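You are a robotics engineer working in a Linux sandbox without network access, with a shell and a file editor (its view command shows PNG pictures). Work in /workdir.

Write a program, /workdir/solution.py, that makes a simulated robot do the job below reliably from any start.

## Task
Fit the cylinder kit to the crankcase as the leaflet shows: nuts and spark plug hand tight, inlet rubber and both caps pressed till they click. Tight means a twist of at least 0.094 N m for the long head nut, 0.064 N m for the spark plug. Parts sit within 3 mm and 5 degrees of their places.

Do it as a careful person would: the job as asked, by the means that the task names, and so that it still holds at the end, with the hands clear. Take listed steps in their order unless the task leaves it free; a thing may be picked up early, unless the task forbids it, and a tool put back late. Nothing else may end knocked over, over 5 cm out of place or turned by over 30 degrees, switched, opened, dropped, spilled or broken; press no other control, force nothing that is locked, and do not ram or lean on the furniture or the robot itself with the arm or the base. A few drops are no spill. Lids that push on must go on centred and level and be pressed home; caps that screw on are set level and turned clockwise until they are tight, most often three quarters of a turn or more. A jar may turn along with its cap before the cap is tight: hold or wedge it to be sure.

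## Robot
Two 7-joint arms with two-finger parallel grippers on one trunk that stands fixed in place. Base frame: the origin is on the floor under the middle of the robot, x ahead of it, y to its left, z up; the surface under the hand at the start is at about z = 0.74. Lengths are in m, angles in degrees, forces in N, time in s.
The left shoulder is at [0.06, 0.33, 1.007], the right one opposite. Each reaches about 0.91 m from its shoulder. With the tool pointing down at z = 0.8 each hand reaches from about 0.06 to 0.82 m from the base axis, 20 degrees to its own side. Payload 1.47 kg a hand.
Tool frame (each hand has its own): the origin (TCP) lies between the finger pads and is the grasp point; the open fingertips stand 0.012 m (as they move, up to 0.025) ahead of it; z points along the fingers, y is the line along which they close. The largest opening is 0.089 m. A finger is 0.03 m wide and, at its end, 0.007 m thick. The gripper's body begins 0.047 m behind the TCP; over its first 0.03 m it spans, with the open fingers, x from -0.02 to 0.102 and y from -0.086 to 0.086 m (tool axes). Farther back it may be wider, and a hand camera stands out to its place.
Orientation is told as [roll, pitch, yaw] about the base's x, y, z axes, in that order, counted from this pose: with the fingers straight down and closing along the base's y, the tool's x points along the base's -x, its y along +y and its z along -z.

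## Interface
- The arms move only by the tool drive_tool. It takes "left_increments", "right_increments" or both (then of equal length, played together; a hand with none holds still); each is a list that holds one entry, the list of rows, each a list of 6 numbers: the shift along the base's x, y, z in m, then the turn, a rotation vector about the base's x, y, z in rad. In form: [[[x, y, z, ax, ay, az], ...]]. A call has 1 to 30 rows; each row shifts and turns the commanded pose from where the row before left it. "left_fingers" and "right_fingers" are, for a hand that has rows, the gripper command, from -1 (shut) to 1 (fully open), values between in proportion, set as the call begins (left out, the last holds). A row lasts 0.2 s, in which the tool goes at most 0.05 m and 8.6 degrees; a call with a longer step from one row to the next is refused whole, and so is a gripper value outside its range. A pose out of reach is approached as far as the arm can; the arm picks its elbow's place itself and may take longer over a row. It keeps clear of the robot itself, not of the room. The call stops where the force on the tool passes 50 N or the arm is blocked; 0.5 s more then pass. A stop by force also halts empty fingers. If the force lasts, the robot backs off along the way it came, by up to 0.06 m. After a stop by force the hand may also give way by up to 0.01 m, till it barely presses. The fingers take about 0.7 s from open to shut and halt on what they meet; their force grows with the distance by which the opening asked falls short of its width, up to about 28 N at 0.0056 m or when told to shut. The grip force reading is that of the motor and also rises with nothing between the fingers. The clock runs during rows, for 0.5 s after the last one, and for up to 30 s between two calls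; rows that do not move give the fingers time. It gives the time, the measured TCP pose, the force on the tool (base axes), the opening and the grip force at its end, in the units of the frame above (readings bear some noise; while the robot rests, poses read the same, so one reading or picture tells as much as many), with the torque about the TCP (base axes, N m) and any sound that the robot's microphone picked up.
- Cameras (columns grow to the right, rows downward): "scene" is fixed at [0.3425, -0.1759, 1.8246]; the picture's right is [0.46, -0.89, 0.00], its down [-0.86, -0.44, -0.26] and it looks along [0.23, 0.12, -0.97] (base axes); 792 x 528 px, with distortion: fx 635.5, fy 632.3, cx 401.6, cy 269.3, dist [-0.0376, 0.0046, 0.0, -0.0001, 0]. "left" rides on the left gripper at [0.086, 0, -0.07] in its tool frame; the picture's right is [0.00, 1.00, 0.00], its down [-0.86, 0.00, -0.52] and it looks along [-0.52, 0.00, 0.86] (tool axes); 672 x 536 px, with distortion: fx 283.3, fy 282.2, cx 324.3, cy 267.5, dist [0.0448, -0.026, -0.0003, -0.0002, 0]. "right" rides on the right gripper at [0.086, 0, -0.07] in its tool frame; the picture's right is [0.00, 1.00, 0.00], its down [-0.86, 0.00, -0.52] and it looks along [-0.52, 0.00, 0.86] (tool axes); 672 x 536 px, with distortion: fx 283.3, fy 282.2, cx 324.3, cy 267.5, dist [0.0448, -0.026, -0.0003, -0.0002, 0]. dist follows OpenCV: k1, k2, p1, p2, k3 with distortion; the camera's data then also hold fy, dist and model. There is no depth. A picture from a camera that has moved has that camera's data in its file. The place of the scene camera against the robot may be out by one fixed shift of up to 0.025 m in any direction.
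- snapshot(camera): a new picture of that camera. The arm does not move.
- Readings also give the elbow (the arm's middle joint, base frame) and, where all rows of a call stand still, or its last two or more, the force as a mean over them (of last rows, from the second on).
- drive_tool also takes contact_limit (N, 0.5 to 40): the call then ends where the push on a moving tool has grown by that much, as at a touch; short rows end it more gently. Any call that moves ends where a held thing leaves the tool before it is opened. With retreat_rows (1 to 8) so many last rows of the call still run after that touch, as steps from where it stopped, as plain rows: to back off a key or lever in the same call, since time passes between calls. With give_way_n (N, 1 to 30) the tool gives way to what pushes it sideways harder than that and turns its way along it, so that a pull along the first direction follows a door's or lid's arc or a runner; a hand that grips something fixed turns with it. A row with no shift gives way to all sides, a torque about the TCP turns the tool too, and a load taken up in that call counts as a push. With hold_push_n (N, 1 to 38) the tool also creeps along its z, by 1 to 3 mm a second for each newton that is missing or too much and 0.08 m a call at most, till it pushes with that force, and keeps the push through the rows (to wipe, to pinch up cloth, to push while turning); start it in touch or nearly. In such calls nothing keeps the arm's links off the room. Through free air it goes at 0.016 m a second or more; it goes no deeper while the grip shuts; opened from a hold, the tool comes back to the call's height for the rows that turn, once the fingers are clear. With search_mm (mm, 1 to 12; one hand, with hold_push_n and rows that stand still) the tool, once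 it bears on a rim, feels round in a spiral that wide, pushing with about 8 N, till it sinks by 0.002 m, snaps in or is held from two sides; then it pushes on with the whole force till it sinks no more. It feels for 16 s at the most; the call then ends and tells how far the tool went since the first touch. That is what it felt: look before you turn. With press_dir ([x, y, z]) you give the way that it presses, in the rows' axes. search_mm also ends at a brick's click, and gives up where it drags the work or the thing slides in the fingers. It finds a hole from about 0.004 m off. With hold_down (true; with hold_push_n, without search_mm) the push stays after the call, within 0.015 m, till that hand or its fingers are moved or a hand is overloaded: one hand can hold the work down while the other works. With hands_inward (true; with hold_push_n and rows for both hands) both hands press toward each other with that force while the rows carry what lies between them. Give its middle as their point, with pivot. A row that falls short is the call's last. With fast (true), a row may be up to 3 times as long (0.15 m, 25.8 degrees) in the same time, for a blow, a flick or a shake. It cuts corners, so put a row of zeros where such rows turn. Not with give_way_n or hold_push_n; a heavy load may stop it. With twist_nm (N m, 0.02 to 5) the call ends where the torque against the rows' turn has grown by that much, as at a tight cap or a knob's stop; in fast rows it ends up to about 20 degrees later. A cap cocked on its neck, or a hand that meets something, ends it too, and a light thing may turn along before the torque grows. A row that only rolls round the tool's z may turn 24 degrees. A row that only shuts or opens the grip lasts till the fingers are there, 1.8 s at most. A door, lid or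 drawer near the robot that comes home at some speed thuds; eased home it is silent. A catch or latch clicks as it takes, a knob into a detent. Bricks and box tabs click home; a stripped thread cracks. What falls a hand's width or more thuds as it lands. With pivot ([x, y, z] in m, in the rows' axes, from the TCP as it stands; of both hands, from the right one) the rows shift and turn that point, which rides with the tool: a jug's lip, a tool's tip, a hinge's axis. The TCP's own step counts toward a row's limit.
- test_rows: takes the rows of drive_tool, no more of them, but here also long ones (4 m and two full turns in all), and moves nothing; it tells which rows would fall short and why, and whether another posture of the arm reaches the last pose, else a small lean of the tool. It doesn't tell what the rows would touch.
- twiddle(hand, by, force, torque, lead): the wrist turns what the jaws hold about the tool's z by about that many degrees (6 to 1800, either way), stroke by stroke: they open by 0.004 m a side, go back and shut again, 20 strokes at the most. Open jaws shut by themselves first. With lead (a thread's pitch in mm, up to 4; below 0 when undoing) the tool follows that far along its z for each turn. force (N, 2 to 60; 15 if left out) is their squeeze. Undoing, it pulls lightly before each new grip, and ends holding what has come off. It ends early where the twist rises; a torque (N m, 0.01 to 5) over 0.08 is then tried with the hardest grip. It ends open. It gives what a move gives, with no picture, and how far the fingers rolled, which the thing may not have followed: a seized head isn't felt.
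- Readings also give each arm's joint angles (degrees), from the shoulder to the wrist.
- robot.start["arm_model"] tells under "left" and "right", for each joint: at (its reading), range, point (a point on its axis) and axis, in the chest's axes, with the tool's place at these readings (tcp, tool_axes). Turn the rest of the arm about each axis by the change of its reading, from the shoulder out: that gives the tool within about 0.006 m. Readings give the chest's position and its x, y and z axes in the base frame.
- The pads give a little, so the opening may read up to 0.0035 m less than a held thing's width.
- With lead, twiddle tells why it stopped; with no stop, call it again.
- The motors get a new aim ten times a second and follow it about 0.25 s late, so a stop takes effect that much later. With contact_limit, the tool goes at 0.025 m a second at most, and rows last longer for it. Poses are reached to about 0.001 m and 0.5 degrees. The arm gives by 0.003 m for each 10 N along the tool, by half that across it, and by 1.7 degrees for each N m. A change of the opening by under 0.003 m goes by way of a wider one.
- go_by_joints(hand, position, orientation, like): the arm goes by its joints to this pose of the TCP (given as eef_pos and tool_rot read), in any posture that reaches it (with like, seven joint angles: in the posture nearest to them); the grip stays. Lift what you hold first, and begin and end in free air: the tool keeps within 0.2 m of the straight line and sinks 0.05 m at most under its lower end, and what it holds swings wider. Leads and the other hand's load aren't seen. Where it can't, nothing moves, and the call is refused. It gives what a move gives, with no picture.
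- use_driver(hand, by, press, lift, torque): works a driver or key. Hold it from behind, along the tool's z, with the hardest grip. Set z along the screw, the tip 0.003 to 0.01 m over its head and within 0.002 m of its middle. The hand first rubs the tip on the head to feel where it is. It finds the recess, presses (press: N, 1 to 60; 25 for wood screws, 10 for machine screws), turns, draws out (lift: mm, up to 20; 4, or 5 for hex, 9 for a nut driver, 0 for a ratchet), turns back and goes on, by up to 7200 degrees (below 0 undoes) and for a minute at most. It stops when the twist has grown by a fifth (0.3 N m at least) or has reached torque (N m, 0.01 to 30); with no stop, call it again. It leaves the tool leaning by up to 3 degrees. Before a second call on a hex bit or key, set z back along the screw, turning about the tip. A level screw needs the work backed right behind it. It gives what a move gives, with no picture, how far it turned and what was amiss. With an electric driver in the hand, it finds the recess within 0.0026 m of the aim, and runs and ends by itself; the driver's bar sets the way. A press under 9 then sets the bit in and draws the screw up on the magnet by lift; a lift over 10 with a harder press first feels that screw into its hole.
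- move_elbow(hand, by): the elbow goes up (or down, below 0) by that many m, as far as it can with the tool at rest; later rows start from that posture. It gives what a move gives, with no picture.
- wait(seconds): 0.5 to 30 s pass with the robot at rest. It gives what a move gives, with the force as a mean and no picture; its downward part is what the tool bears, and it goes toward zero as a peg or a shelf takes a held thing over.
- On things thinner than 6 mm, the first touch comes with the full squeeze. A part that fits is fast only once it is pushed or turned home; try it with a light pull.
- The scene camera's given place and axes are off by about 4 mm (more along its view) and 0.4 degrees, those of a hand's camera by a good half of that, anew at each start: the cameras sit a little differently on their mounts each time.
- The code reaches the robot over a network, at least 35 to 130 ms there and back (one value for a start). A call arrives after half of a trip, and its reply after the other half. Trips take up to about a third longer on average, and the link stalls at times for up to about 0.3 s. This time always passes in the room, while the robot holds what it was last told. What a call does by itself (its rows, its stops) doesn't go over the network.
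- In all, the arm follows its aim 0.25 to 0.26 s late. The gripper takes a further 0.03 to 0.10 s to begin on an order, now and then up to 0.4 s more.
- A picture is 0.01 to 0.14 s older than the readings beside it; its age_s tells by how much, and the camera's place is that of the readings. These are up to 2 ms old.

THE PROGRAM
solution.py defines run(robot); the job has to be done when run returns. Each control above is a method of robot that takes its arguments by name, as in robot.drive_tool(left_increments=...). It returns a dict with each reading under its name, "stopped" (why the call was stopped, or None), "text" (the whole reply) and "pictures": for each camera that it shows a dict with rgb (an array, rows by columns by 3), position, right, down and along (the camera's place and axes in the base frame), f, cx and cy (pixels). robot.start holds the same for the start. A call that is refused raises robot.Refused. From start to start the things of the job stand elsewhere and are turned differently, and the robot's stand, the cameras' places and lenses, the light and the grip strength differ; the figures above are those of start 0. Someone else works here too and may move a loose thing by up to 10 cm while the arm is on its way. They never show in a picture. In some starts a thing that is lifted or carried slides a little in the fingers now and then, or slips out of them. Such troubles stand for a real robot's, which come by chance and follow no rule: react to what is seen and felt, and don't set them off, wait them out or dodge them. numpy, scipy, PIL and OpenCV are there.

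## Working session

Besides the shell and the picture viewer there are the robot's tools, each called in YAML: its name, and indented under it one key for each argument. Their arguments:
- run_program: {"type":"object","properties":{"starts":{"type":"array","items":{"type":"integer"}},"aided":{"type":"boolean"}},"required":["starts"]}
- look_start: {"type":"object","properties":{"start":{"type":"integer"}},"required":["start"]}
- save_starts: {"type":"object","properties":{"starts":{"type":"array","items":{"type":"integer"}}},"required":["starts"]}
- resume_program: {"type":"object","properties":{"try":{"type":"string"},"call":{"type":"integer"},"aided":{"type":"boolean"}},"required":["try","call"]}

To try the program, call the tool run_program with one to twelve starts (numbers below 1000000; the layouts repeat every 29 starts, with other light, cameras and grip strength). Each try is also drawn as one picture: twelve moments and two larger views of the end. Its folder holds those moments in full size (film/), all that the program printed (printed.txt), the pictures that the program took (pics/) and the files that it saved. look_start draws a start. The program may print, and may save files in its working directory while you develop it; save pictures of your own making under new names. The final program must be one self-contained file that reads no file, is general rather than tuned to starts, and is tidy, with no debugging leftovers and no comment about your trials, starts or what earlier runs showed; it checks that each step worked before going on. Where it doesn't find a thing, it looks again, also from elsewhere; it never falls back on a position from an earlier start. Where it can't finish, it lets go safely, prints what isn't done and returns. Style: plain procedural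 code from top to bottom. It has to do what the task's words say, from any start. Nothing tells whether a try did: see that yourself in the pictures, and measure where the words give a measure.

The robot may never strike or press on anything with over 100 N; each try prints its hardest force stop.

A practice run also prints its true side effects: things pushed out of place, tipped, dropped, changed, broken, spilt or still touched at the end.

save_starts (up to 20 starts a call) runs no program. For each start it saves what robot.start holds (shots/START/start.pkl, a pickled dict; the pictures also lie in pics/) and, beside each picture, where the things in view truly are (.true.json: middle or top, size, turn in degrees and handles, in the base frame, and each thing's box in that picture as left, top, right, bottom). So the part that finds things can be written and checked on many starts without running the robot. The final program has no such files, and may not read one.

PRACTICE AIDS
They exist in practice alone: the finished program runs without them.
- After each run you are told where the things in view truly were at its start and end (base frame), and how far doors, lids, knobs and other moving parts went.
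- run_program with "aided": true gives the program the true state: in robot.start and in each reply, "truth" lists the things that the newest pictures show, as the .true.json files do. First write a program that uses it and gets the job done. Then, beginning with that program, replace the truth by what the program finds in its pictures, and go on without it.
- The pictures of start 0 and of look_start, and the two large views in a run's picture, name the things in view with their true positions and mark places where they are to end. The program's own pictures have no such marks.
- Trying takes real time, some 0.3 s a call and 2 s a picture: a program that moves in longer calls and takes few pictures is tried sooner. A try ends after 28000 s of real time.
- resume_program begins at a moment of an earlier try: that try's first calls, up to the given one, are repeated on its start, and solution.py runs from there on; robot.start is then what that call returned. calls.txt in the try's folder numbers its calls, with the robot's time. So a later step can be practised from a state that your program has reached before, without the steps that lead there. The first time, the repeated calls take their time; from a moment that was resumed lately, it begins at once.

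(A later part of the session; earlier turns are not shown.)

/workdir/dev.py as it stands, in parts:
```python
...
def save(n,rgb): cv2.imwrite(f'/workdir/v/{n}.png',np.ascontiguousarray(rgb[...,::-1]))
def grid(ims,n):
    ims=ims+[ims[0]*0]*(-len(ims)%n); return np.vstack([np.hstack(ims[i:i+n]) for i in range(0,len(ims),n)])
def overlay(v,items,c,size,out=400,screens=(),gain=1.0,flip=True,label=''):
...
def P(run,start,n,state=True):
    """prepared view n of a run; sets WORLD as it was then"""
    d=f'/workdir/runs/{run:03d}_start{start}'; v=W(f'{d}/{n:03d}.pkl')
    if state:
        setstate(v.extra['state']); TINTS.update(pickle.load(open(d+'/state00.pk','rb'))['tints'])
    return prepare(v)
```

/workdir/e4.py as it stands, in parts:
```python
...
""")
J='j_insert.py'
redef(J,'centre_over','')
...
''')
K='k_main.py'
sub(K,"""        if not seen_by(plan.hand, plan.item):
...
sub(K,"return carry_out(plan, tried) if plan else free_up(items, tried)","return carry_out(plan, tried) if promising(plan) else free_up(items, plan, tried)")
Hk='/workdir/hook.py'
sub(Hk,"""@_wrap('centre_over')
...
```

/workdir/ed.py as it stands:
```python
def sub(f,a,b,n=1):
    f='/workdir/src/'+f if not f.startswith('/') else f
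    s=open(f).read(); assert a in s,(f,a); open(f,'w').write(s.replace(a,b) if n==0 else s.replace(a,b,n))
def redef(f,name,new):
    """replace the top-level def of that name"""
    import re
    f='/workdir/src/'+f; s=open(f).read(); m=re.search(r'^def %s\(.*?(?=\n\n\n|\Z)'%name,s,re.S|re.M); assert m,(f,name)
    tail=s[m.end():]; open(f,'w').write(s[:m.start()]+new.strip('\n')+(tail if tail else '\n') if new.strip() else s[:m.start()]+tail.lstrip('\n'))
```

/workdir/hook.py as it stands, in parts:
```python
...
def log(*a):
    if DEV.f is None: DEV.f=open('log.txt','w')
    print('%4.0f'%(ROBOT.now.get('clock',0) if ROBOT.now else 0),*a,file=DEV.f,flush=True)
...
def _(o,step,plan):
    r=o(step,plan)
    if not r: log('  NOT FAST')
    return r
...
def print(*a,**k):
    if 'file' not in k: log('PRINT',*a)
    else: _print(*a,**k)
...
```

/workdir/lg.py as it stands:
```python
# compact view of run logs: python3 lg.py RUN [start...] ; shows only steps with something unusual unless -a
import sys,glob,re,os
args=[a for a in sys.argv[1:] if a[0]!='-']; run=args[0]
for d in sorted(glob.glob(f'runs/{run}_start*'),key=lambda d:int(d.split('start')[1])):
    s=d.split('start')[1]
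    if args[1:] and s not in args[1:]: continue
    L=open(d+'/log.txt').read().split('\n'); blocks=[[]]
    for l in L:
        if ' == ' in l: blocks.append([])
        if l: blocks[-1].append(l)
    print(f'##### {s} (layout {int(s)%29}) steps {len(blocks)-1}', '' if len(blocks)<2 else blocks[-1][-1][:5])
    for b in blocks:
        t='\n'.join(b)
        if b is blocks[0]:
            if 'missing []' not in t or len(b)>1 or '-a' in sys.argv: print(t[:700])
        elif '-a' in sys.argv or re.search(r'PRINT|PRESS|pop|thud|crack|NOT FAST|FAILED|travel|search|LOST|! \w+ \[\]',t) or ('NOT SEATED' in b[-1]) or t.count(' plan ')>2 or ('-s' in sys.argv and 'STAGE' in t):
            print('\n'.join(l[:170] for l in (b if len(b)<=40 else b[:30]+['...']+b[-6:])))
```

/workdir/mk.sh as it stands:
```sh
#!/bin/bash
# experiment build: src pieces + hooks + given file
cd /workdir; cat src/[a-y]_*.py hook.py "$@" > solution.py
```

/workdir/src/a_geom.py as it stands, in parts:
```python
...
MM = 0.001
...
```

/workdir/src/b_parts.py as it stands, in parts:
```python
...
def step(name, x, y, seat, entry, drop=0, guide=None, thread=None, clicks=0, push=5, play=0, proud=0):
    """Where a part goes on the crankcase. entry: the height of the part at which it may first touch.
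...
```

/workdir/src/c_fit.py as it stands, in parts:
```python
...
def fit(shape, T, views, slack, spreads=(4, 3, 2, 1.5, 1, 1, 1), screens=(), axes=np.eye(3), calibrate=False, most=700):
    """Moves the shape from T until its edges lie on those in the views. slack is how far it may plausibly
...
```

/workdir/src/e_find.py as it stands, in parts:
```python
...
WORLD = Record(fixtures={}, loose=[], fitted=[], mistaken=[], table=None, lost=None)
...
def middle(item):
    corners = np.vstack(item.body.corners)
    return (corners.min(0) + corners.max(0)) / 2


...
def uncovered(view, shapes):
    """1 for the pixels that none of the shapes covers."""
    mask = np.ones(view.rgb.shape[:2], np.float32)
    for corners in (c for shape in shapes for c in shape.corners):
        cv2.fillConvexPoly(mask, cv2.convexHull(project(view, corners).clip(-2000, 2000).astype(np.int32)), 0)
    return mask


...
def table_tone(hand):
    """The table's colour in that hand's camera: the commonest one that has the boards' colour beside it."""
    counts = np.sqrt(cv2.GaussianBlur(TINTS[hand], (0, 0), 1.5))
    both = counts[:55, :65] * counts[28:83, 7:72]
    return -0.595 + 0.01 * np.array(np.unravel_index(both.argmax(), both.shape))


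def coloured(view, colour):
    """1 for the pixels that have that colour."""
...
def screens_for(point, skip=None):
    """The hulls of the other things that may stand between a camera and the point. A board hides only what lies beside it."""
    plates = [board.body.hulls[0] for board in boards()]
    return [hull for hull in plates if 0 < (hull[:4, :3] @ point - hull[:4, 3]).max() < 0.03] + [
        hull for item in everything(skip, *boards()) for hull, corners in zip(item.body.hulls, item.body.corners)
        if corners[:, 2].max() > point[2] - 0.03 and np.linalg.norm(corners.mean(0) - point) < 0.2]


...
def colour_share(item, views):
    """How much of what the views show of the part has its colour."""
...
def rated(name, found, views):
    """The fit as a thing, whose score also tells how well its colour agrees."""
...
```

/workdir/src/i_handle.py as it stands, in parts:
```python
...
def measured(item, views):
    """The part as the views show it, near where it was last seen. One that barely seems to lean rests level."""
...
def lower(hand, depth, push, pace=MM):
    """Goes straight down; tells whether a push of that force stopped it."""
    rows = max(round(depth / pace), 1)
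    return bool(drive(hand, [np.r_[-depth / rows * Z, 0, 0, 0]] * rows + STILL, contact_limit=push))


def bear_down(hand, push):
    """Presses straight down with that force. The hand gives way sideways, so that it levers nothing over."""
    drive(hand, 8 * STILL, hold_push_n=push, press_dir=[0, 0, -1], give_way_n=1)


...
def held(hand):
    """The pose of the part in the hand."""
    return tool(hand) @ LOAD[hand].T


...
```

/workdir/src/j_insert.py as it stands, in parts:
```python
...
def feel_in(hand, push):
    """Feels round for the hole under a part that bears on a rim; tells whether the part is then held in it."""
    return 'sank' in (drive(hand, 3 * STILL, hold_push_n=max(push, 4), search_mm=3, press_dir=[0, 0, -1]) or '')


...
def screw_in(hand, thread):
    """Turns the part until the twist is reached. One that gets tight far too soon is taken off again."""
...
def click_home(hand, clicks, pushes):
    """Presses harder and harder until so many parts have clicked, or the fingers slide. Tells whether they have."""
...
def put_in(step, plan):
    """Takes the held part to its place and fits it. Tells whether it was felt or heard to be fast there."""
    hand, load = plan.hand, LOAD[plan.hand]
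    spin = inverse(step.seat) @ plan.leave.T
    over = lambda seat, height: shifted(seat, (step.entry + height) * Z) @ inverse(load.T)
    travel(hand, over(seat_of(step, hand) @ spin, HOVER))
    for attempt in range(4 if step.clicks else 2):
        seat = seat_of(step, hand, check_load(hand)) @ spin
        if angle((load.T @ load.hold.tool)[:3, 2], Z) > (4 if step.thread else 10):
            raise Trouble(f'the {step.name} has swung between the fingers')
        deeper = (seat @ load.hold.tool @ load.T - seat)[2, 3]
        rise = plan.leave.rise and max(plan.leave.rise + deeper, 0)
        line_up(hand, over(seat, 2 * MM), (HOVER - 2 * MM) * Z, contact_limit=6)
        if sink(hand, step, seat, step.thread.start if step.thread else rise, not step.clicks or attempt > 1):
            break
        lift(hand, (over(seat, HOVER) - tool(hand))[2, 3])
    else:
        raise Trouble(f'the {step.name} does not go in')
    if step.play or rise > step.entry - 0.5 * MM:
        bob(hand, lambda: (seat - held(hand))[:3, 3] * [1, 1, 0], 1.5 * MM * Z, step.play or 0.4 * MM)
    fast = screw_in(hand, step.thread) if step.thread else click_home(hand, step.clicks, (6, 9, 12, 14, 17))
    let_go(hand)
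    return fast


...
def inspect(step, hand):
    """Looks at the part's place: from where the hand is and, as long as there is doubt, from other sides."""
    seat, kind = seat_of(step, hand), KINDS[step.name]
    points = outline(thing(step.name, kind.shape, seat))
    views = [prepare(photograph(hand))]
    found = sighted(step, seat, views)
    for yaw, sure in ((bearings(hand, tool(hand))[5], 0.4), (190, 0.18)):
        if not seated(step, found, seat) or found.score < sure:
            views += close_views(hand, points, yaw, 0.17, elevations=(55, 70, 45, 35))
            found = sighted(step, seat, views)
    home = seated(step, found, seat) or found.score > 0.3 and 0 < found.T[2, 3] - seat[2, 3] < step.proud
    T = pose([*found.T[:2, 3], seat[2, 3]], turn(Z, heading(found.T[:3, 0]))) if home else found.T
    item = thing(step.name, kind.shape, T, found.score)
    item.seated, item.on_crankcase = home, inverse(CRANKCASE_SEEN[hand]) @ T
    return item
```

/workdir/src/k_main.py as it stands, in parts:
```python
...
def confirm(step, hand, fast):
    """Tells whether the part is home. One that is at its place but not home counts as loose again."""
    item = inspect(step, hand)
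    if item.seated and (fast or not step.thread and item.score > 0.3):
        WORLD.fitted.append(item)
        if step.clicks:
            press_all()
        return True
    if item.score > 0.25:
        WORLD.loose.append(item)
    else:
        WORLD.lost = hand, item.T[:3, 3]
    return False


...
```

```bash
cd /workdir; export OMP_NUM_THREADS=1 OPENBLAS_NUM_THREADS=1; python3 - <<'E'
from ed import *
redef('j_insert.py','sink','''
def sink(hand, step, seat, rise, insist):
    """Lowers the part till it is that far over its seat or bears there, and tells whether it is in. Where it catches,
    it feels its way, unless it is better aimed anew: a part that clicks, or one that came down aside of its entry."""
    height = lambda: held(hand)[2, 3] - seat[2, 3]
    end = rise if rise and not step.thread else rise - 2.5 * MM
    far_enough = max(rise + (2.8 if step.clicks else 1.1) * MM, min(step.drop, step.entry - 4 * MM))
    for _ in range(3):
        for level, pace, more in ((step.entry - 4 * MM, MM, 0), (end + 0.018, 2.5 * MM, 5), (end, MM, 2)):
            depth = height() - max(level, end)
            if depth > 0.5 * MM and lower(hand, depth, step.push + more, pace):
                break
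        aside = height() > step.entry - MM and np.linalg.norm((held(hand) - seat)[:2, 3]) > 1.1 * MM
        if aside and not insist and rise < step.entry:
            return False
        if step.clicks and height() > far_enough:
            bear_down(hand, 6)
        if height() < far_enough or step.clicks and not insist:
            return height() < far_enough
        before, caught = height(), feel_in(hand, step.push)
        if height() < far_enough or height() > before - MM:
            break
    return height() < max(far_enough, step.entry + (1 if caught else -3) * MM)
''')
sub('j_insert.py',"for attempt in range(4 if step.clicks else 2):","for attempt in range(4):")
sub('j_insert.py',"rise, not step.clicks or attempt > 1):","rise, attempt > 1):")
sub('j_insert.py',"(190, 0.18)):","(190, 0.3)):")
sub('j_insert.py',"""    fast = screw_in(hand, step.thread) if step.thread else click_home(hand, step.clicks, (6, 9, 12, 14, 17))
""","""    fast = screw_in(hand, step.thread) if step.thread else step.clicks and click_home(hand, step.clicks, (6, 9, 12, 14, 17))
""")
sub('k_main.py',"(fast or not step.thread and item.score > 0.3)","(fast or not step.thread and item.score > 0.25)")
sub('/workdir/hook.py',"if not r: log('  NOT FAST')","if not r and (step.clicks or step.thread): log('  NOT FAST')")
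E
cat > h3.py <<'E'
from dev import *
ims=[]
for run,s,ns in ((37,112,(173,174,175,178)),(34,115,(157,158,159,162)),(36,142,(35,36,37,37))):
  for n in ns:
    v=P(run,s,n); it=[i for i in WORLD.loose if i.name=='inlet cap'][0]; sc=screens_for(middle(it),it)
    f=fit(it.shape,it.T,[v],(0.3,)*6,(1.5,1),sc); m=(1-uncovered(v,[it.body]))*v.free>0
    tab=np.median(v.tones[...,2][coloured(v,'green')*v.free>0])
    print(s,n,v.hand,'edge %.2f col %.2f'%(f.score,colour_share(it,[v])),'tones',np.percentile(v.tones[m]-np.r_[table_tone(v.hand),tab],[15,50,85],axis=0).T.round(2).tolist(),np.median(v.rgb[m],0))
    ims.append(overlay(v,[],middle(it),.08,300))
save('a',grid(ims,4))
E
python3 h3.py
```

```text
112 173 right edge 0.69 col 0.79 tones [[0.43, 0.44, 0.46], [-0.89, -0.78, -0.65], [-0.34, 0.43, 0.44]] [156. 125.  43.]
112 174 right edge 0.54 col 0.24 tones [[0.41, 0.42, 0.43], [-0.63, -0.56, -0.5], [0.14, 0.47, 0.49]] [159. 130.  56.]
112 175 right edge 0.52 col 0.13 tones [[0.41, 0.42, 0.46], [-0.78, -0.36, -0.34], [-0.31, 0.35, 0.37]] [136. 112.  60.]
112 178 left edge 0.66 col 0.89 tones [[0.46, 0.48, 0.49], [-1.18, -1.09, -0.81], [-0.09, 0.19, 0.24]] [92. 72. 16.]
115 157 right edge 0.60 col 0.71 tones [[0.41, 0.42, 0.45], [-0.8, -0.69, -0.56], [-0.44, 0.44, 0.45]] [203. 168.  67.]
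115 158 right edge 0.33 col 0.30 tones [[0.41, 0.42, 0.43], [-0.64, -0.56, -0.49], [0.3, 0.59, 0.61]] [189. 157.  72.]
115 159 right edge 0.49 col 0.11 tones [[0.39, 0.4, 0.46], [-0.78, -0.36, -0.32], [-0.42, 0.39, 0.41]] [168. 144.  82.]
115 162 left edge 0.69 col 0.85 tones [[0.46, 0.47, 0.48], [-0.96, -0.87, -0.74], [-0.23, -0.03, -0.0]] [102.  81.  24.]
142 35 right edge 0.65 col 0.83 tones [[0.43, 0.44, 0.46], [-0.91, -0.86, -0.7], [-0.28, 0.57, 0.58]] [175. 149.  51.]
142 36 right edge 0.55 col 0.17 tones [[0.41, 0.42, 0.43], [-0.62, -0.53, -0.48], [0.21, 0.6, 0.61]] [211. 183.  91.]
142 37 right edge 0.59 col 0.88 tones [[0.43, 0.44, 0.46], [-0.89, -0.72, -0.63], [-0.2, 0.13, 0.41]] [125. 105.  46.]
142 37 right edge 0.59 col 0.88 tones [[0.43, 0.44, 0.46], [-0.89, -0.72, -0.63], [-0.2, 0.13, 0.41]] [125. 105.  46.]
```

View /workdir/v/a.png

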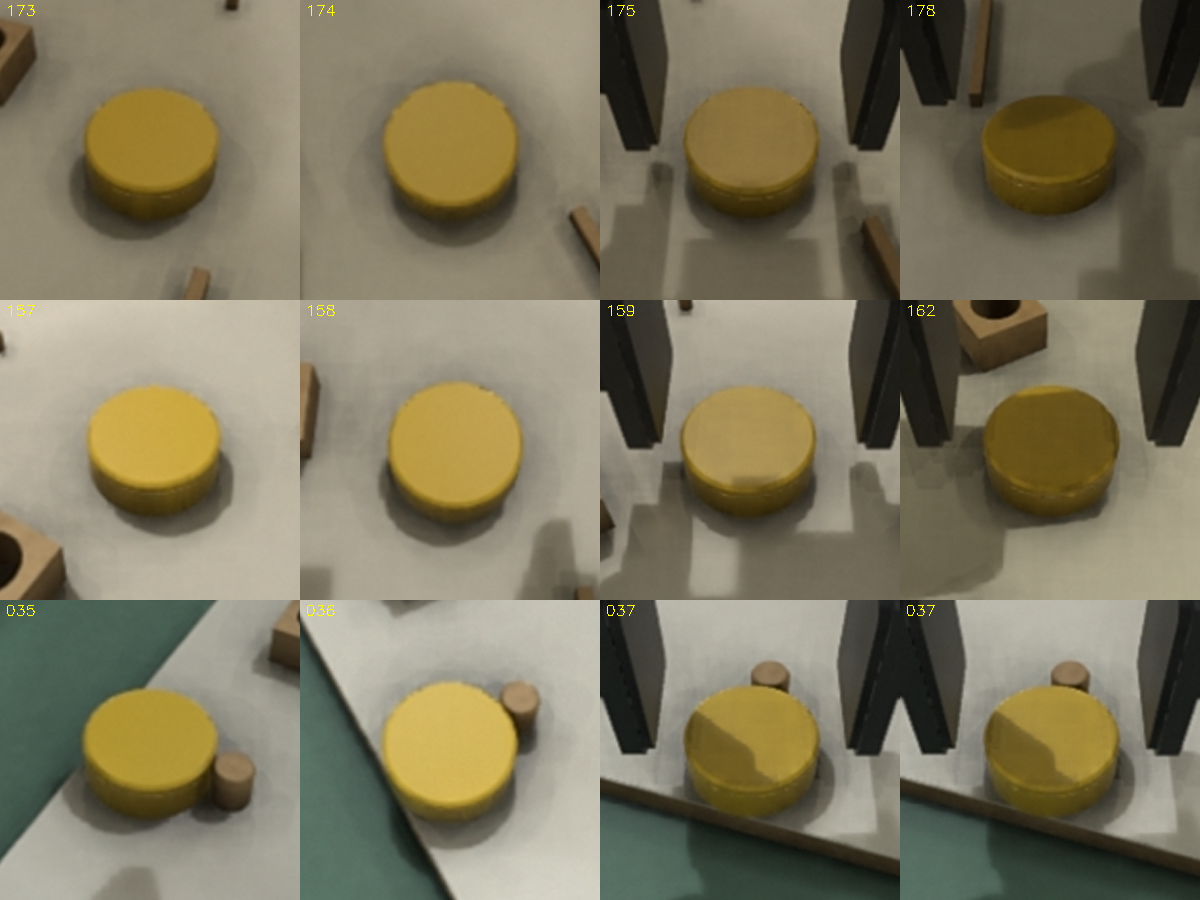

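```bash
cd /workdir; export OMP_NUM_THREADS=1 OPENBLAS_NUM_THREADS=1; python3 - <<'E'
from ed import *
redef('i_handle.py','still_there','''
def still_there(item, view, screens):
    """Whether the view shows the part's edges clearly or, along with its colour, faintly."""
    found = fit(item.shape, item.T, [view], (0.3,) * 6, (1.5, 1), screens)
    return found.score > 0.4 or rated(item.name, found, [view]).score > 0.1
''')
E
cat > h4.py <<'E'
from dev import *
for run,s,n,name in ((37,127,130,'inlet rubber'),(37,128,93,'nut'),(37,112,175,'inlet cap')):
    v=P(run,s,n); it=[i for i in WORLD.loose if i.name==name][-1]; sc=screens_for(middle(it),it); m=measured(it,[P(run,s,n-2),P(run,s,n-1),v])
    print(s,name,fit(m.shape,m.T,[v],(0.3,)*6,(1.5,1),sc).score,still_there(m,v,sc))
E
python3 h4.py & timeout 200 python3 smoke.py 88 2>&1 | tail -3; wait; grep -E "PRINT" /tmp/smoke/log.txt | head -5; ./mk.sh; rm -rf src_bak7; cp -r src src_bak7
```

```text
127 inlet rubber 0.010357929718150513 False
128 nut 0.004478171383025848 False
112 inlet cap 0.5457896264348685 True
88 sim time 1030.600000000061 calls 699 pics 99
1025 PRINT Not done: the inlet rubber or a cap was not heard to click.
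```

run_program:
  starts: [200,201,202,203]

```text
start 200: the program ran to its end; ended at 1657 s after 695 calls; force stops 0; side effects: none; picture: runs/038_start200/film.png
truly, at the start (base frame, m): crankcase stand middle [0.349, 0.019, 0.833], turned 74.0 degrees; hollow dowel middle [0.286, 0.164, 0.748], turned 125.0 degrees; hollow dowel middle [0.525, 0.143, 0.748], turned 29.0 degrees; green base gasket middle [0.368, 0.21, 0.758], turned -90.0 degrees; cylinder barrel middle [0.627, 0.311, 0.784], turned 121.0 degrees; copper head gasket middle [0.418, 0.324, 0.758], turned -90.0 degrees; cylinder head middle [0.538, -0.151, 0.767], turned -90.0 degrees; head washer middle [0.345, -0.16, 0.758], turned -90.0 degrees; head washer middle [0.345, -0.202, 0.758], turned -90.0 degrees; head washer middle [0.345, -0.244, 0.758], turned -90.0 degrees; head washer middle [0.345, -0.286, 0.758], turned -90.0 degrees; reed valve block middle [0.34, 0.413, 0.758], turned -122.0 degrees; long head nut middle [0.586, -0.083, 0.753], turned -103.0 degrees; long head nut middle [0.558, -0.012, 0.753], turned 59.0 degrees; long head nut middle [0.617, -0.004, 0.753], turned 81.0 degrees; long head nut middle [0.603, -0.315, 0.753], turned 82.0 degrees
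truly, at the end (base frame, m): crankcase stand middle [0.349, 0.019, 0.833], turned 74.0 degrees; green base gasket middle [0.341, -0.008, 0.833], turned -106.0 degrees; cylinder barrel middle [0.351, -0.01, 0.861], turned 74.0 degrees; cylinder head middle [0.341, -0.007, 0.914], turned -106.0 degrees; reed valve block middle [0.363, 0.071, 0.808], turned 74.0 degrees; long head nut middle [0.325, 0.021, 0.931], turned -95.0 degrees; long head nut middle [0.369, 0.008, 0.931], turned 95.0 degrees; long head nut middle [0.312, -0.024, 0.931], turned 125.0 degrees; spark plug middle [0.341, -0.007, 0.948], turned 133.0 degrees; red plug cap middle [0.341, -0.007, 0.976], turned -54.0 degrees; inlet rubber middle [0.363, 0.071, 0.838], turned -106.0 degrees; yellow dust cap middle [0.363, 0.071, 0.855], turned -152.0 degrees

start 201: the program ran to its end; ended at 2020 s after 855 calls; force stops 0; side effects: none; picture: runs/038_start201/film.png
truly, at the start (base frame, m): crankcase stand middle [0.583, 0.098, 0.833], turned 25.0 degrees; hollow dowel middle [0.429, 0.191, 0.748], turned -37.0 degrees; hollow dowel middle [0.567, 0.504, 0.748], turned 130.0 degrees; green base gasket middle [0.518, 0.31, 0.758], turned -90.0 degrees; cylinder barrel middle [0.717, 0.3, 0.791], turned 159.0 degrees; copper head gasket middle [0.568, 0.424, 0.758], turned -90.0 degrees; cylinder head middle [0.81, -0.161, 0.753], turned -10.0 degrees; head washer middle [0.495, -0.06, 0.758], turned -90.0 degrees; head washer middle [0.495, -0.102, 0.758], turned -90.0 degrees; head washer middle [0.495, -0.144, 0.758], turned -90.0 degrees; head washer middle [0.495, -0.186, 0.758], turned -90.0 degrees; reed valve block middle [0.744, 0.16, 0.756], turned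 13.0 degrees; long head nut middle [0.563, -0.218, 0.762], turned -94.0 degrees; long head nut middle [0.673, -0.094, 0.762], turned -166.0 degrees; long head nut middle [0.456, -0.135, 0.753], turned 98.0 degrees; long head nut middle [0.716, -0.101, 0.762], turned -2.0 degrees
truly, at the end (base frame, m): crankcase stand middle [0.583, 0.098, 0.833], turned 25.0 degrees; green base gasket middle [0.558, 0.086, 0.833], turned -65.0 degrees; cylinder barrel middle [0.562, 0.078, 0.861], turned 25.0 degrees; cylinder head middle [0.558, 0.087, 0.914], turned 24.0 degrees; reed valve block middle [0.632, 0.121, 0.808], turned -155.0 degrees; long head nut middle [0.527, 0.097, 0.931], turned 3.0 degrees; long head nut middle [0.588, 0.075, 0.931], turned -121.0 degrees; long head nut middle [0.569, 0.117, 0.931], turned 178.0 degrees; long head nut middle [0.547, 0.056, 0.931], turned -166.0 degrees; spark plug middle [0.558, 0.087, 0.948], turned -79.0 degrees; red plug cap middle [0.558, 0.087, 0.976], turned -146.0 degrees; inlet rubber middle [0.632, 0.121, 0.838], turned -155.0 degrees; yellow dust cap middle [0.632, 0.121, 0.855], turned 177.0 degrees

start 202: the program ran to its end; ended at 2489 s after 1058 calls; force stops 0; side effects: none; picture: runs/038_start202/film.png
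truly, at the start (base frame, m): crankcase stand middle [0.426, 0.024, 0.833], turned 180.0 degrees; hollow dowel middle [0.622, 0.256, 0.757], turned 107.0 degrees; hollow dowel middle [0.355, 0.387, 0.744], turned -96.0 degrees; green base gasket middle [0.418, 0.26, 0.758], turned -90.0 degrees; cylinder barrel middle [0.697, 0.413, 0.782], turned -17.0 degrees; copper head gasket middle [0.468, 0.374, 0.758], turned -90.0 degrees; cylinder head middle [0.701, -0.298, 0.753], turned -98.0 degrees; head washer middle [0.395, -0.11, 0.758], turned -90.0 degrees; head washer middle [0.395, -0.152, 0.758], turned -90.0 degrees; head washer middle [0.395, -0.194, 0.758], turned -90.0 degrees; head washer middle [0.395, -0.236, 0.758], turned -90.0 degrees; reed valve block middle [0.324, 0.176, 0.756], turned 106.0 degrees; long head nut middle [0.628, -0.207, 0.762], turned 56.0 degrees; long head nut middle [0.49, -0.327, 0.753], turned 170.0 degrees; long head nut middle [0.531, 0.146, 0.753], turned 111.0 degrees; long head nut middle [0.565, -0.06, 0.746], turned -45.0 degrees
truly, at the end (base frame, m): crankcase stand middle [0.426, 0.024, 0.833], turned 180.0 degrees; cylinder barrel middle [0.454, 0.034, 0.861], turned 180.0 degrees; cylinder head middle [0.454, 0.024, 0.914], turned -1.0 degrees; long head nut middle [0.477, 0.047, 0.931], turned -69.0 degrees; long head nut middle [0.431, 0.047, 0.931], turned 11.0 degrees; long head nut middle [0.431, 0.001, 0.931], turned -36.0 degrees; long head nut middle [0.477, 0.001, 0.931], turned -14.0 degrees; spark plug middle [0.454, 0.024, 0.948], turned -79.0 degrees; red plug cap middle [0.454, 0.024, 0.976], turned 61.0 degrees; inlet rubber middle [0.372, 0.024, 0.838], turned 0.0 degrees; yellow dust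 cap middle [0.372, 0.024, 0.855], turned -76.0 degrees

start 203: the program ran to its end; ended at 1710 s after 704 calls; force stops 0; side effects: none; picture: runs/038_start203/film.png
truly, at the start (base frame, m): crankcase stand middle [0.493, 0.044, 0.833], turned -175.0 degrees; hollow dowel middle [0.568, 0.254, 0.757], turned -180.0 degrees; hollow dowel middle [0.541, 0.223, 0.757], turned 34.0 degrees; green base gasket middle [0.461, 0.225, 0.758], turned -91.0 degrees; cylinder barrel middle [0.679, 0.247, 0.791], turned 92.0 degrees; copper head gasket middle [0.513, 0.338, 0.758], turned -91.0 degrees; cylinder head middle [0.449, -0.37, 0.758], turned -176.0 degrees; head washer middle [0.44, -0.148, 0.758], turned -91.0 degrees; head washer middle [0.44, -0.19, 0.758], turned -91.0 degrees; head washer middle [0.439, -0.232, 0.758], turned -91.0 degrees; head washer middle [0.439, -0.274, 0.758], turned -91.0 degrees; reed valve block middle [0.444, 0.432, 0.756], turned 179.0 degrees; long head nut middle [0.714, -0.219, 0.753], turned -165.0 degrees; long head nut middle [0.461, -0.063, 0.753], turned 179.0 degrees; long head nut middle [0.66, -0.418, 0.753], turned 37.0 degrees; long head nut middle [0.43, -0.081, 0.753], turned -15.0 degrees
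truly, at the end (base frame, m): crankcase stand middle [0.493, 0.044, 0.833], turned -175.0 degrees; green base gasket middle [0.521, 0.046, 0.833], turned -175.0 degrees; cylinder barrel middle [0.52, 0.056, 0.861], turned -176.0 degrees; cylinder head middle [0.52, 0.047, 0.914], turned 4.0 degrees; reed valve block middle [0.439, 0.038, 0.808], turned 5.0 degrees; long head nut middle [0.541, 0.071, 0.931], turned -169.0 degrees; long head nut middle [0.546, 0.025, 0.931], turned -61.0 degrees; long head nut middle [0.5, 0.021, 0.931], turned 110.0 degrees; long head nut middle [0.496, 0.067, 0.931], turned 175.0 degrees; spark plug middle [0.52, 0.047, 0.948], turned 5.0 degrees; red plug cap middle [0.52, 0.047, 0.976], turned -52.0 degrees; inlet rubber middle [0.439, 0.039, 0.838], turned -175.0 degrees; yellow dust cap middle [0.439, 0.039, 0.855], turned 9.0 degrees
```

```bash
cd /workdir; python3 lg.py 038 | cut -c1-150
```

```text
##### 200 (layout 26) steps 19 1651 
 370 == 5 head call 224
 382   look head r #51 was 0.54 now 0.59 [ 538.  -153.7  757.9] y90 t11.4 moved [-0.   0.   0.1] 
 382   plan r hold 0 cost 1.2 tilt 11>0 rise 0
 394   take #52 still 0.23 w 26.0 shift [-0.  0. -0.] off [-0.5  0.1 -0.1]
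 398    ! drive_tool [] stopped in row 1 (right hand): the held thing left the tool; the commanded pose is now the measured one
 398    travel right [341.  -8. 979.] miss [  0.3   0.1 -20.9   0.2  -0.1   0. ] elbow off 5 [ 42.  -9.   6. 121.   1.  68.  64.] [ 49.  -9.   0. 121.
 398 PRINT head: the part slipped from the fingers; trying again
 398    not holding: w 19.5 grip 0.0
 398    not holding: w 19.5 grip 0.0
 398    not holding: w 19.5 grip 0.0
 398   sight #53 n1 0.58 [0.4 0.2 0.1] tilt 0.2 ok
##### 201 (layout 27) steps 19 2013 
  98 == 0 dowel call 67
 137   look dowel l #22 was 0.52 now 0.66 [567.2 504.  741.1] y1 t0.0 moved [ 0.2 -0.5  1. ] 
 137   plan l hold 0 cost 1.7 tilt 0>0 rise 24
 143   take #23 still 0.00 w 16.2
 143 PRINT dowel: the dowel is no longer where it was; trying again
 151   look dowel l #25 was 0.51 now 0.70 [428.6 190.5 740. ] y2 t0.0 moved [-0.4  0.  -0.3] 
 151   plan l hold 1 cost 2.0 tilt 0>0 rise 24
 170    bob 7 [0.1 1.  0.2] [-0.2 -0.6 -0.3]
 173   take #26 still 0.58 w 8.4 shift [0. 0. 0.] off [0.6 0.3 0.2]
 186    lower 6  [-0.3 -0.2 96.9] F [ 0.7 -0.7  0.1]
 191    lower 55  [ 0.  -0.5 40.7] F [0.4 0.5 1.3]
 195    lower 17  [ 0.2 -0.3 23.8] F [ 0.8  0.3 -0.2]
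 198   sight #28 n1 0.40 [-0.  -0.   0.3] tilt 0.3 ok
 207   sight #30 n3 0.43 [-0.   0.   0.3] tilt 0.6 ok
 283 == 2 base gasket call 179
 292   look gasket l #44 was 0.69 now 0.74 [517.8 310.3 757. ] y-0 t0.0 moved [-0.1 -0.  -0.1] 
 292   plan l hold 0 cost 1.2 tilt 0>0 rise 32
 303   take #45 still 0.75 w 60.6 shift [ 0.1 -0.1 -0. ] off [-0.1 -0.1 -0.1]
 307    ! go_by_joints ['heard: thud'] stopped (left hand): the held thing left the tool; the commanded pose is now the measured one
 307    travel left [558.  86. 955.] miss [ -0.1   0.4 -21.3  -0.1  -0.1   0.1] elbow off 5 [29. 16. -3. 95.  0. 69. 51.] [26. 16.  0. 95. -0. 69. 51.
 307 PRINT base gasket: the part slipped from the fingers; trying again
 307    not holding: w 53.9 grip 0.0
 307    not holding: w 53.9 grip 0.0
 307    not holding: w 53.9 grip 0.0
 307   sight #46 n1 0.70 [ 0.2 -0.8 -0.1] tilt 0.5 ok
 307 == 3 barrel call 196
 309    ! go_by_joints [] stopped (left hand): the held thing left the tool; the commanded pose is now the measured one
 309    travel left [723. 316. 889.] miss [165.1 230.3 -86.8 -14.5  11.9  49.8] elbow off 5 [29. 16. -3. 95.  0. 69. 51.] [26. 16.  0. 95. -0. 69. 51.
 314   look barrel l #48 was 0.72 now 0.69 [714.2 290.9 764. ] y159 t0.0 moved [ 0.  -0.2 -0.1] 
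 314   plan l hold 0 cost 0.6 tilt 0>0 rise 0
 329   take #49 still 0.67 w 84.0 shift [-0.  0. -0.] off [-0.1 -0.9 -0.2]
 342    lower 7  [ 1.2  0.1 87.2] F [-0.1  0.  -5.3]
 348    lower 72  [ 0.6  0.2 14.9] F [ 0.9 -0.6 -5.3]
 352    lower 17  [0.6 0.1 0.6] F [ 0.  -1.4 -1.9]
 356   sight #51 n1 0.77 [0.8 0.3 1. ] tilt 0.1 ok
 529 == 8 washer call 345
 536   look washer r #75 was 0.54 now 0.66 [ 495.  -102.   757.1] y-0 t0.0 moved [ 0.1 -0.1  0.3] 
 536   plan r hold 1 cost 2.3 tilt 30>30 rise 8
 547    bob 2 [ 0.1 -0.5  0.7] [ 0.6  0.2 -0.3]
 550   take #76 still 0.49 w 14.0 shift [0.1 0.1 0.2] off [-0.3  0.3 -0.1]
 557   load #77 SLID [  0.8   0.   -3.1 -19.7] w 14.0
 557 PRINT washer: the washer has swung between the fingers; trying again
 571    lower 8 STOP [ -91.7 -177.8 -154. ] F [-0.1 -0.1  0.8]
 589   look washer l #80 was 0.54 now 0.55 [494.8 -59.8 757.1] y0 t0.0 moved [-0.1  0.3  0.3] 
 589   plan l hold 1 cost 2.4 tilt 30>30 rise 8
 604    bob 1 [-0.3 -0.6 -0.6] [0.4 0.1 0.2]
 607   take #81 still 0.47 w 14.2 shift [ 0.1 -0.4  0.5] off [ 0.2 -0.2 -0.3]
 618    lower 4  [ 0.5 -0.1  9.6] F [ 0.6 -0.2  1.4]
 619    lower 1  [0.5 0.1 8.3] F [0.2 0.9 2.5]
 622   sight #83 n1 0.40 [ 0.5 -0.4  2.1] tilt 0.6 NOT SEATED
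 630   sight #85 n3 0.62 [ 0.3 -0.3  0.8] tilt 0.1 ok
1215 == 13 nut call 564
1234   look nut r #117 was 0.26 now 0.41 [ 562.9 -218.3  749. ] y-7 t0.0 moved [ 0.4 -0.5 -0.8] 
1234   plan r hold 0 cost 0.0 tilt 0>0 rise 0
1248    bob 4 [ 0.1  1.  -0.5] [-0.1 -0.5  0.2]
1251    ! drive_tool [] stopped in row 6 (right hand): the held thing left the tool; the commanded pose is now the measured one
1251   take #118 still 0.40 w 6.6 shift [0.1 0.1 0. ] off [ 0.5 -0.4 -0. ]
1251 PRINT nut: the part slipped from the fingers; trying again
1251    not holding: w 6.6 grip 0.0
1251    not holding: w 6.6 grip 0.0
1251    not holding: w 6.6 grip 0.0
1262   search near views 119 122 missing []
1279   look nut r #126 was 0.37 now 0.38 [ 565.4 -220.1  749. ] y-10 t0.0 moved [-0.  -0.  -0.1] 
1279   plan r hold 0 cost 1.0 tilt 0>0 rise 0
1291   take #127 still 0.19 w 13.3 shift [-0.  -0.1  0. ] off [0.1 0.4 0.1]
1301    lower 5 STOP [0.2 0.2 6.2] F [-0.2  0.8  0. ]
1360    twiddle 1060.0 7  z 128.5
1433    twiddle 1031.0 8 the twist at the wrist rose to the torque asked for z 125.1
1436   sight #129 n1 0.37 [ 0.  -0.1 -0.1] tilt 2.2 ok
1446   sight #131 n3 0.42 [ 0.1 -0.5  0.2] tilt 2.2 ok
1916 == 18 inlet cap call 790
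1931   look et cap r #159 was 0.78 now 0.78 [ 656.4 -314.   740.5] y-1 t0.0 moved [-0.3  0.  -1.4] 
1931   plan r hold 0 cost 3.2 tilt 0>0 STAGE [592.  -82.  748.7] y90 t0.0
1946   take #160 still 0.69 w 34.8 shift [-0.  -0.1 -0.2] off [ 0.8 -0.3 -0.4]
1950    ! drive_tool [] stopped in row 12 (right hand): the held thing left the tool; the commanded pose is now the measured one
1950    travel right [592. -81. 806.] miss [-1.5 -0.5 -7.1 -0.2 -0.3 -0.2] elbow off 10 [ 21.  33.   5.  98.  -4.  50. 117.] [ 25.  33.   0.  98.  -0.
1950 PRINT inlet cap: the part slipped from the fingers; trying again
1950    not holding: w 28.5 grip 0.2
1950    not holding: w 28.5 grip 0.2
1950    not holding: w 28.5 grip 0.2
1962   search near views 161 164 missing []
1973   look et cap l #166 was 0.75 now 0.77 [ 625.3 -158.3  749.5] y6 t0.0 moved [-0.6 -0.   0.4] 
1973   plan l hold 1 cost 1.7 tilt 15>15 rise 0
1984   take #167 still 0.74 w 34.8 shift [ 0.3  0.1 -0.1] off [-0.2 -1.3  0. ]
2001    lower 7  [0.1 1.1 5.3] F [ 0.2 -0.4 -0.2]
2003    lower 8 STOP [1.3 0.5 2. ] F [-0.6 -0.6  0.6]
2005    bear 6 dz -0.1 [1.4 0.5 1.9] F [-0.2 -0.2  6.7] clicks 2
2007    bear 9 dz -0.2 [1.3 0.4 1.7] F [-0.4 -0.3  9.3] clicks 2
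2010    ! drive_tool ['heard: snap'] 
2010    bear 12 dz -3.7 [ 1.3  0.6 -2. ] F [-1.5  0.1 10.7] clicks 3
2013   sight #169 n1 0.64 [0.5 0.  0.6] tilt 0.8 ok
##### 202 (layout 28) steps 19 2482 
 922 == 11 nut call 467
 951   look nut r #95 was 0.45 now 0.43 [ 489.6 -327.2  740.4] y15 t0.0 moved [-0.  -0.2 -0.1] 
 951   plan r hold 0 cost 0.0 tilt 0>0 rise 0
 967   take #96 still 0.55 w 13.5 shift [0.1 0.1 0.5] off [-0.3  0.5  0.1]
 969    ! drive_tool ['heard: thud'] stopped in row 6 (right hand): the held thing left the tool; the commanded pose is now the measured one
 969    travel right [477.  47. 978.] miss [-14.3 374.4 -19.9   0.1   0.1 147.1] elbow off 3 [  3.  -8.  -3. 121.  -0.  68. 103.] [  0.  -8.   0. 121.
 969 PRINT nut: the part slipped from the fingers; trying again
 969    not holding: w 5.4 grip 0.0
 969    not holding: w 5.4 grip 0.0
 969    not holding: w 5.4 grip 0.0
 979   search near views 97 100 missing []
1003   look nut r #104 was 0.38 now 0.37 [ 627.6 -207.2  749.8] y26 t0.0 moved [-0.4 -0.6 -0.5] 
1003   plan r hold 0 cost 1.0 tilt 0>0 rise 0
1021    bob 4 [-0.1 -1.  -0.8] [0.2 0.4 0.2]
1024   take #105 still 0.38 w 13.1 shift [0. 0. 0.] off [-0.4 -0.2  0.1]
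1036    lower 6 STOP [-0.1  0.   6.4] F [ 0.2  0.1 -0.3]
1104    twiddle 1240.0 8  z 128.3
1167    twiddle 776.0 7 the twist at the wrist rose to the torque asked for z 126.6
1171   sight #107 n1 0.42 [-0.1 -0.1 -0.5] tilt 2.7 ok
1171 == 12 nut call 542
1199   look nut r #111 was 0.42 now 0.34 [ 588.1 -364.   746.5] y88 t90.0 moved [-0.2 -0.3 -0.5] 
1199   plan r hold (270, 0) cost 14.3 tilt 0>0 STAGE [ 492.8 -128.6  755.7] y-2 t90.0
1230   take #112 still 0.33 w 26.8 shift [ 0.3 -0.   0.6] off [-0.  -0.5  0.1]
1243    lower 8 STOP [  15.9 -174.1 -162.1] F [-1.2 -0.1  1.7]
1268   look nut r #117 was 1.00 now 0.39 [ 492.1 -128.1  755.8] y-1 t90.0 moved [-0.4 -0.4 -0. ] 
1268   plan r hold (0, 55) cost 8.9 tilt 55>35 STAGE [ 444.  -238.   749.1] y105 t0.0
1299   take #118 still 0.41 w 14.8 shift [ 0.2 -0.2  0.2] off [ 0.5  0.2 -0. ]
1314    lower 8 STOP [ -31.2 -283.9 -161.6] F [0.6 0.7 0.3]
1340   look nut r #123 was 1.00 now 0.41 [ 439.7 -236.5  749.3] y109 t0.0 moved [-6.   1.1 -7.1] 
1340   plan r hold 0 cost 0.0 tilt 0>0 rise 0
1350    bob 1 [-0.5 -0.3 -1. ] [ 0.7  0.3 -0.2]
1353   take #124 still 0.44 w 13.2 shift [ 0.2 -0.1  0.2] off [ 0.3  0.2 -0.1]
1364    lower 6 STOP [-0.5 -0.3  5.9] F [-0.3 -0.2 -0.7]
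1423    twiddle 1060.0 7  z 128.2
1498    twiddle 1022.0 8 the twist at the wrist rose to the torque asked for z 125.4
1501   sight #126 n1 0.43 [0.1 0.1 1.6] tilt 0.2 ok
1501 == 13 nut call 635
1526   look nut r #130 was 0.42 now 0.38 [565.8 -73.  746.8] y-175 t90.0 moved [-0.2 -0.  -0.5] 
1526   plan r hold (0, 0) cost 15.5 tilt 0>0 STAGE [ 490.3 -128.7  755.7] y5 t90.0
1551   take #131 still 0.39 w 14.8 shift [-0.1  0.   0.1] off [-0.1 -0.5  0. ]
1568    lower 8 STOP [  60.6 -175.2 -162. ] F [-0.5  0.4  0.7]
1582   look nut r #134 was 1.00 now 0.41 [ 490.9 -129.   755.6] y6 t90.0 moved [-0.5 -0.4 -0.4] 
1582   plan r hold (0, 55) cost 8.9 tilt 55>35 STAGE [ 444.  -238.   749.1] y105 t0.0
1600    bob 2 [ 0.9 -0.4  0.8] [0.  0.5 0.3]
1604   take #135 still 0.38 w 14.9 shift [0.4 0.1 0.4] off [0.6 0.2 0.1]
1620    lower 8 STOP [  13.6 -283.7 -161.4] F [ 0.3 -1.   0.5]
1637   look nut r #140 was 1.00 now 0.42 [ 447.6 -225.9  756.3] y83 t90.0 moved [ 16.4   9.1 -13.6] 
1637   plan r hold (180, -35) cost 9.3 tilt 35>55 STAGE [580. 102. 740.] y135 t0.0
1654    bob 3 [-0.8  0.1  0.2] [-0.5  0.4 -0.1]
1658   take #141 still 0.29 w 15.1 shift [-0.1 -0.1 -0.3] off [ 0.   0.2 -0. ]
1674    lower 8  [ 148.6   55.5 -177.8] F [-0.4 -0.5  1. ]
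1694   look nut l #144 was 1.00 now 0.47 [580.1 102.6 740.5] y137 t0.0 moved [0.5 0.6 0.4] 
1694   plan l hold 0 cost 0.0 tilt 0>0 rise 0
1704    bob 1 [-0.   0.9  0.4] [-0.1  0.4 -0.5]
1708   take #145 still 0.31 w 13.3 shift [ 0.  -0.  -0.2] off [-0.3  0.4 -0. ]
1717    lower 6 STOP [-0.2 -0.1  6.4] F [ 0.4  0.5 -0.2]
1776    twiddle 1050.0 7  z 128.5
1849    twiddle 1032.0 8 the twist at the wrist rose to the torque asked for z 124.8
1852   sight #147 n1 0.38 [-0.4  0.   1.1] tilt 1.3 ok
1860   sight #149 n3 0.47 [-0.4 -0.2  1.1] tilt 0.4 ok
2130 == 17 inlet rubber call 865
2140   look rubber l #170 was 0.63 now 0.70 [407.  334.  755.9] y88 t0.0 moved [ 0.3 -0.4 -0. ] 
2140   plan l hold 12 cost 0.7 tilt 15>15 rise 0
2157   take #171 still 0.69 w 28.8 shift [ 0.1 -0.   0.1] off [ 0.1 -0.5 -0. ]
2162    ! go_by_joints ['heard: thud'] stopped (left hand): the held thing left the tool; the commanded pose is now the measured one
2162    travel left [370.  25. 881.] miss [ -45.2 -117.  -184.1   -0.1    0.   -91.9] elbow off 3 [ 28.  -8.   6. 109. -11.  88. -53.] [ 35.  -8.   0.
2162 PRINT inlet rubber: the part slipped from the fingers; trying again
2162    not holding: w 23.0 grip 0.0
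2162    not holding: w 23.0 grip 0.0
2162    not holding: w 23.0 grip 0.0
2180   search near views 172 175 missing []
2205   look rubber l #177 was 0.66 now 0.58 [404.6 227.4 768. ] y-71 t98.0 moved [-0.6  0.4 -0.3] 
2205   plan l hold 35 cost 6.3 tilt 43>55 STAGE [596.  102.  746.8] y-30 t0.0
2229   take #178 still 0.57 w 29.0 shift [ 0.1 -0.5  0.2] off [ 0.1 -0.1  0.1]
2242    lower 8 STOP [224.7  77.6 -68.6] F [ 0.4 -0.1  1.3]
2255   look rubber l #181 was 1.00 now 0.58 [596.9 102.  747.2] y-30 t0.0 moved [ 0.3  0.3 -0.2] 
2255   plan l hold 18 cost 1.6 tilt 15>15 rise 0
2268   take #182 still 0.62 w 29.0 shift [-0.1  0.  -0.4] off [ 0.4 -0.9 -0.1]
2282    lower 8 STOP [0.8 0.  5.5] F [-0.6 -0.7  0.6]
2285    bear 6 dz -0.2 [ 0.9 -0.1  5.3] F [-0.3  1.   6.5] clicks 1
2293    lower 6 STOP [ 0.2 -0.5  5.3] F [-0.5  1.   0.1]
2295    bear 6 dz -0.3 [ 0.4 -1.2  5. ] F [-0.4 -0.5  4.9] clicks 1
2303    lower 6 STOP [ 0.  -0.1  5.4] F [-0.7  0.9  0.1]
2306    bear 6 dz -0.2 [ 0.3 -0.2  5.2] F [ 0.4 -0.8  4.8] clicks 1
2322    feel [1.8 2.1 5.3] F [-3.1  0.3  5.3] 
2331    lower 6 STOP [-0.4 -0.7  5.3] F [-0.4  0.2  0.6]
2333    bear 6 dz 0.0 [-0.2 -1.   5.3] F [0.2 0.3 5.3] clicks 1
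2350    feel [ 0.7 -2.8  4.9] F [1.8 2.  4.1] 
2352 PRINT inlet rubber: the inlet rubber does not go in; trying again
2368    lower 8 STOP [224.1  76.5 -78.4] F [0.5 0.2 1.4]
2386   look rubber r #189 was 1.00 now 0.53 [598.6 101.9 747.5] y165 t0.0 moved [1.9 0.2 1.2] 
2386   plan r hold 42 cost 2.0 tilt 15>15 rise 0
2399   take #190 still 0.56 w 28.8 shift [-0.   0.   0.1] off [-0.7 -0.2  0.3]
2417    lower 7  [-0.1  0.7  2. ] F [ 0.5 -0.3 -0.5]
2419    ! drive_tool ['heard: snap'] stopped in row 3 (right hand): the force on the tool changed by as much as was asked; the commanded pose now l
2419    lower 4 STOP [0.4 0.1 0.8] F [ 1.  -0.9 -1.6]
2422   sight #192 n1 0.52 [ 0.2 -0.2 -0.3] tilt 0.7 ok
##### 203 (layout 0) steps 19 1704 
 255 == 2 base gasket call 149
 261   look gasket l #36 was 0.55 now 0.66 [460.8 225.5 757. ] y-1 t0.0 moved [ 0.6  0.6 -0.6] 
 261   plan l hold 0 cost 1.2 tilt 0>0 rise 32
 273   take #37 still 0.66 w 61.4 shift [-0.1 -0.6  0.9] off [-0.4  1.1  0.2]
 284    lower 6  [ 0.8  1.3 90. ] F [0.4 0.9 0.3]
 286    ! drive_tool [] stopped in row 7 (left hand): the held thing left the tool; the commanded pose is now the measured one
 286 PRINT base gasket: the part slipped from the fingers; trying again
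 286    not holding: w 53.5 grip 0.1
 286    not holding: w 53.5 grip 0.1
 286    not holding: w 53.5 grip 0.1
 286   sight #39 n1 0.54 [-0.1 -0.   1.5] tilt 4.7 NOT SEATED
 296   sight #41 n3 0.66 [-0.  -0.2 -0. ] tilt 0.8 ok
```

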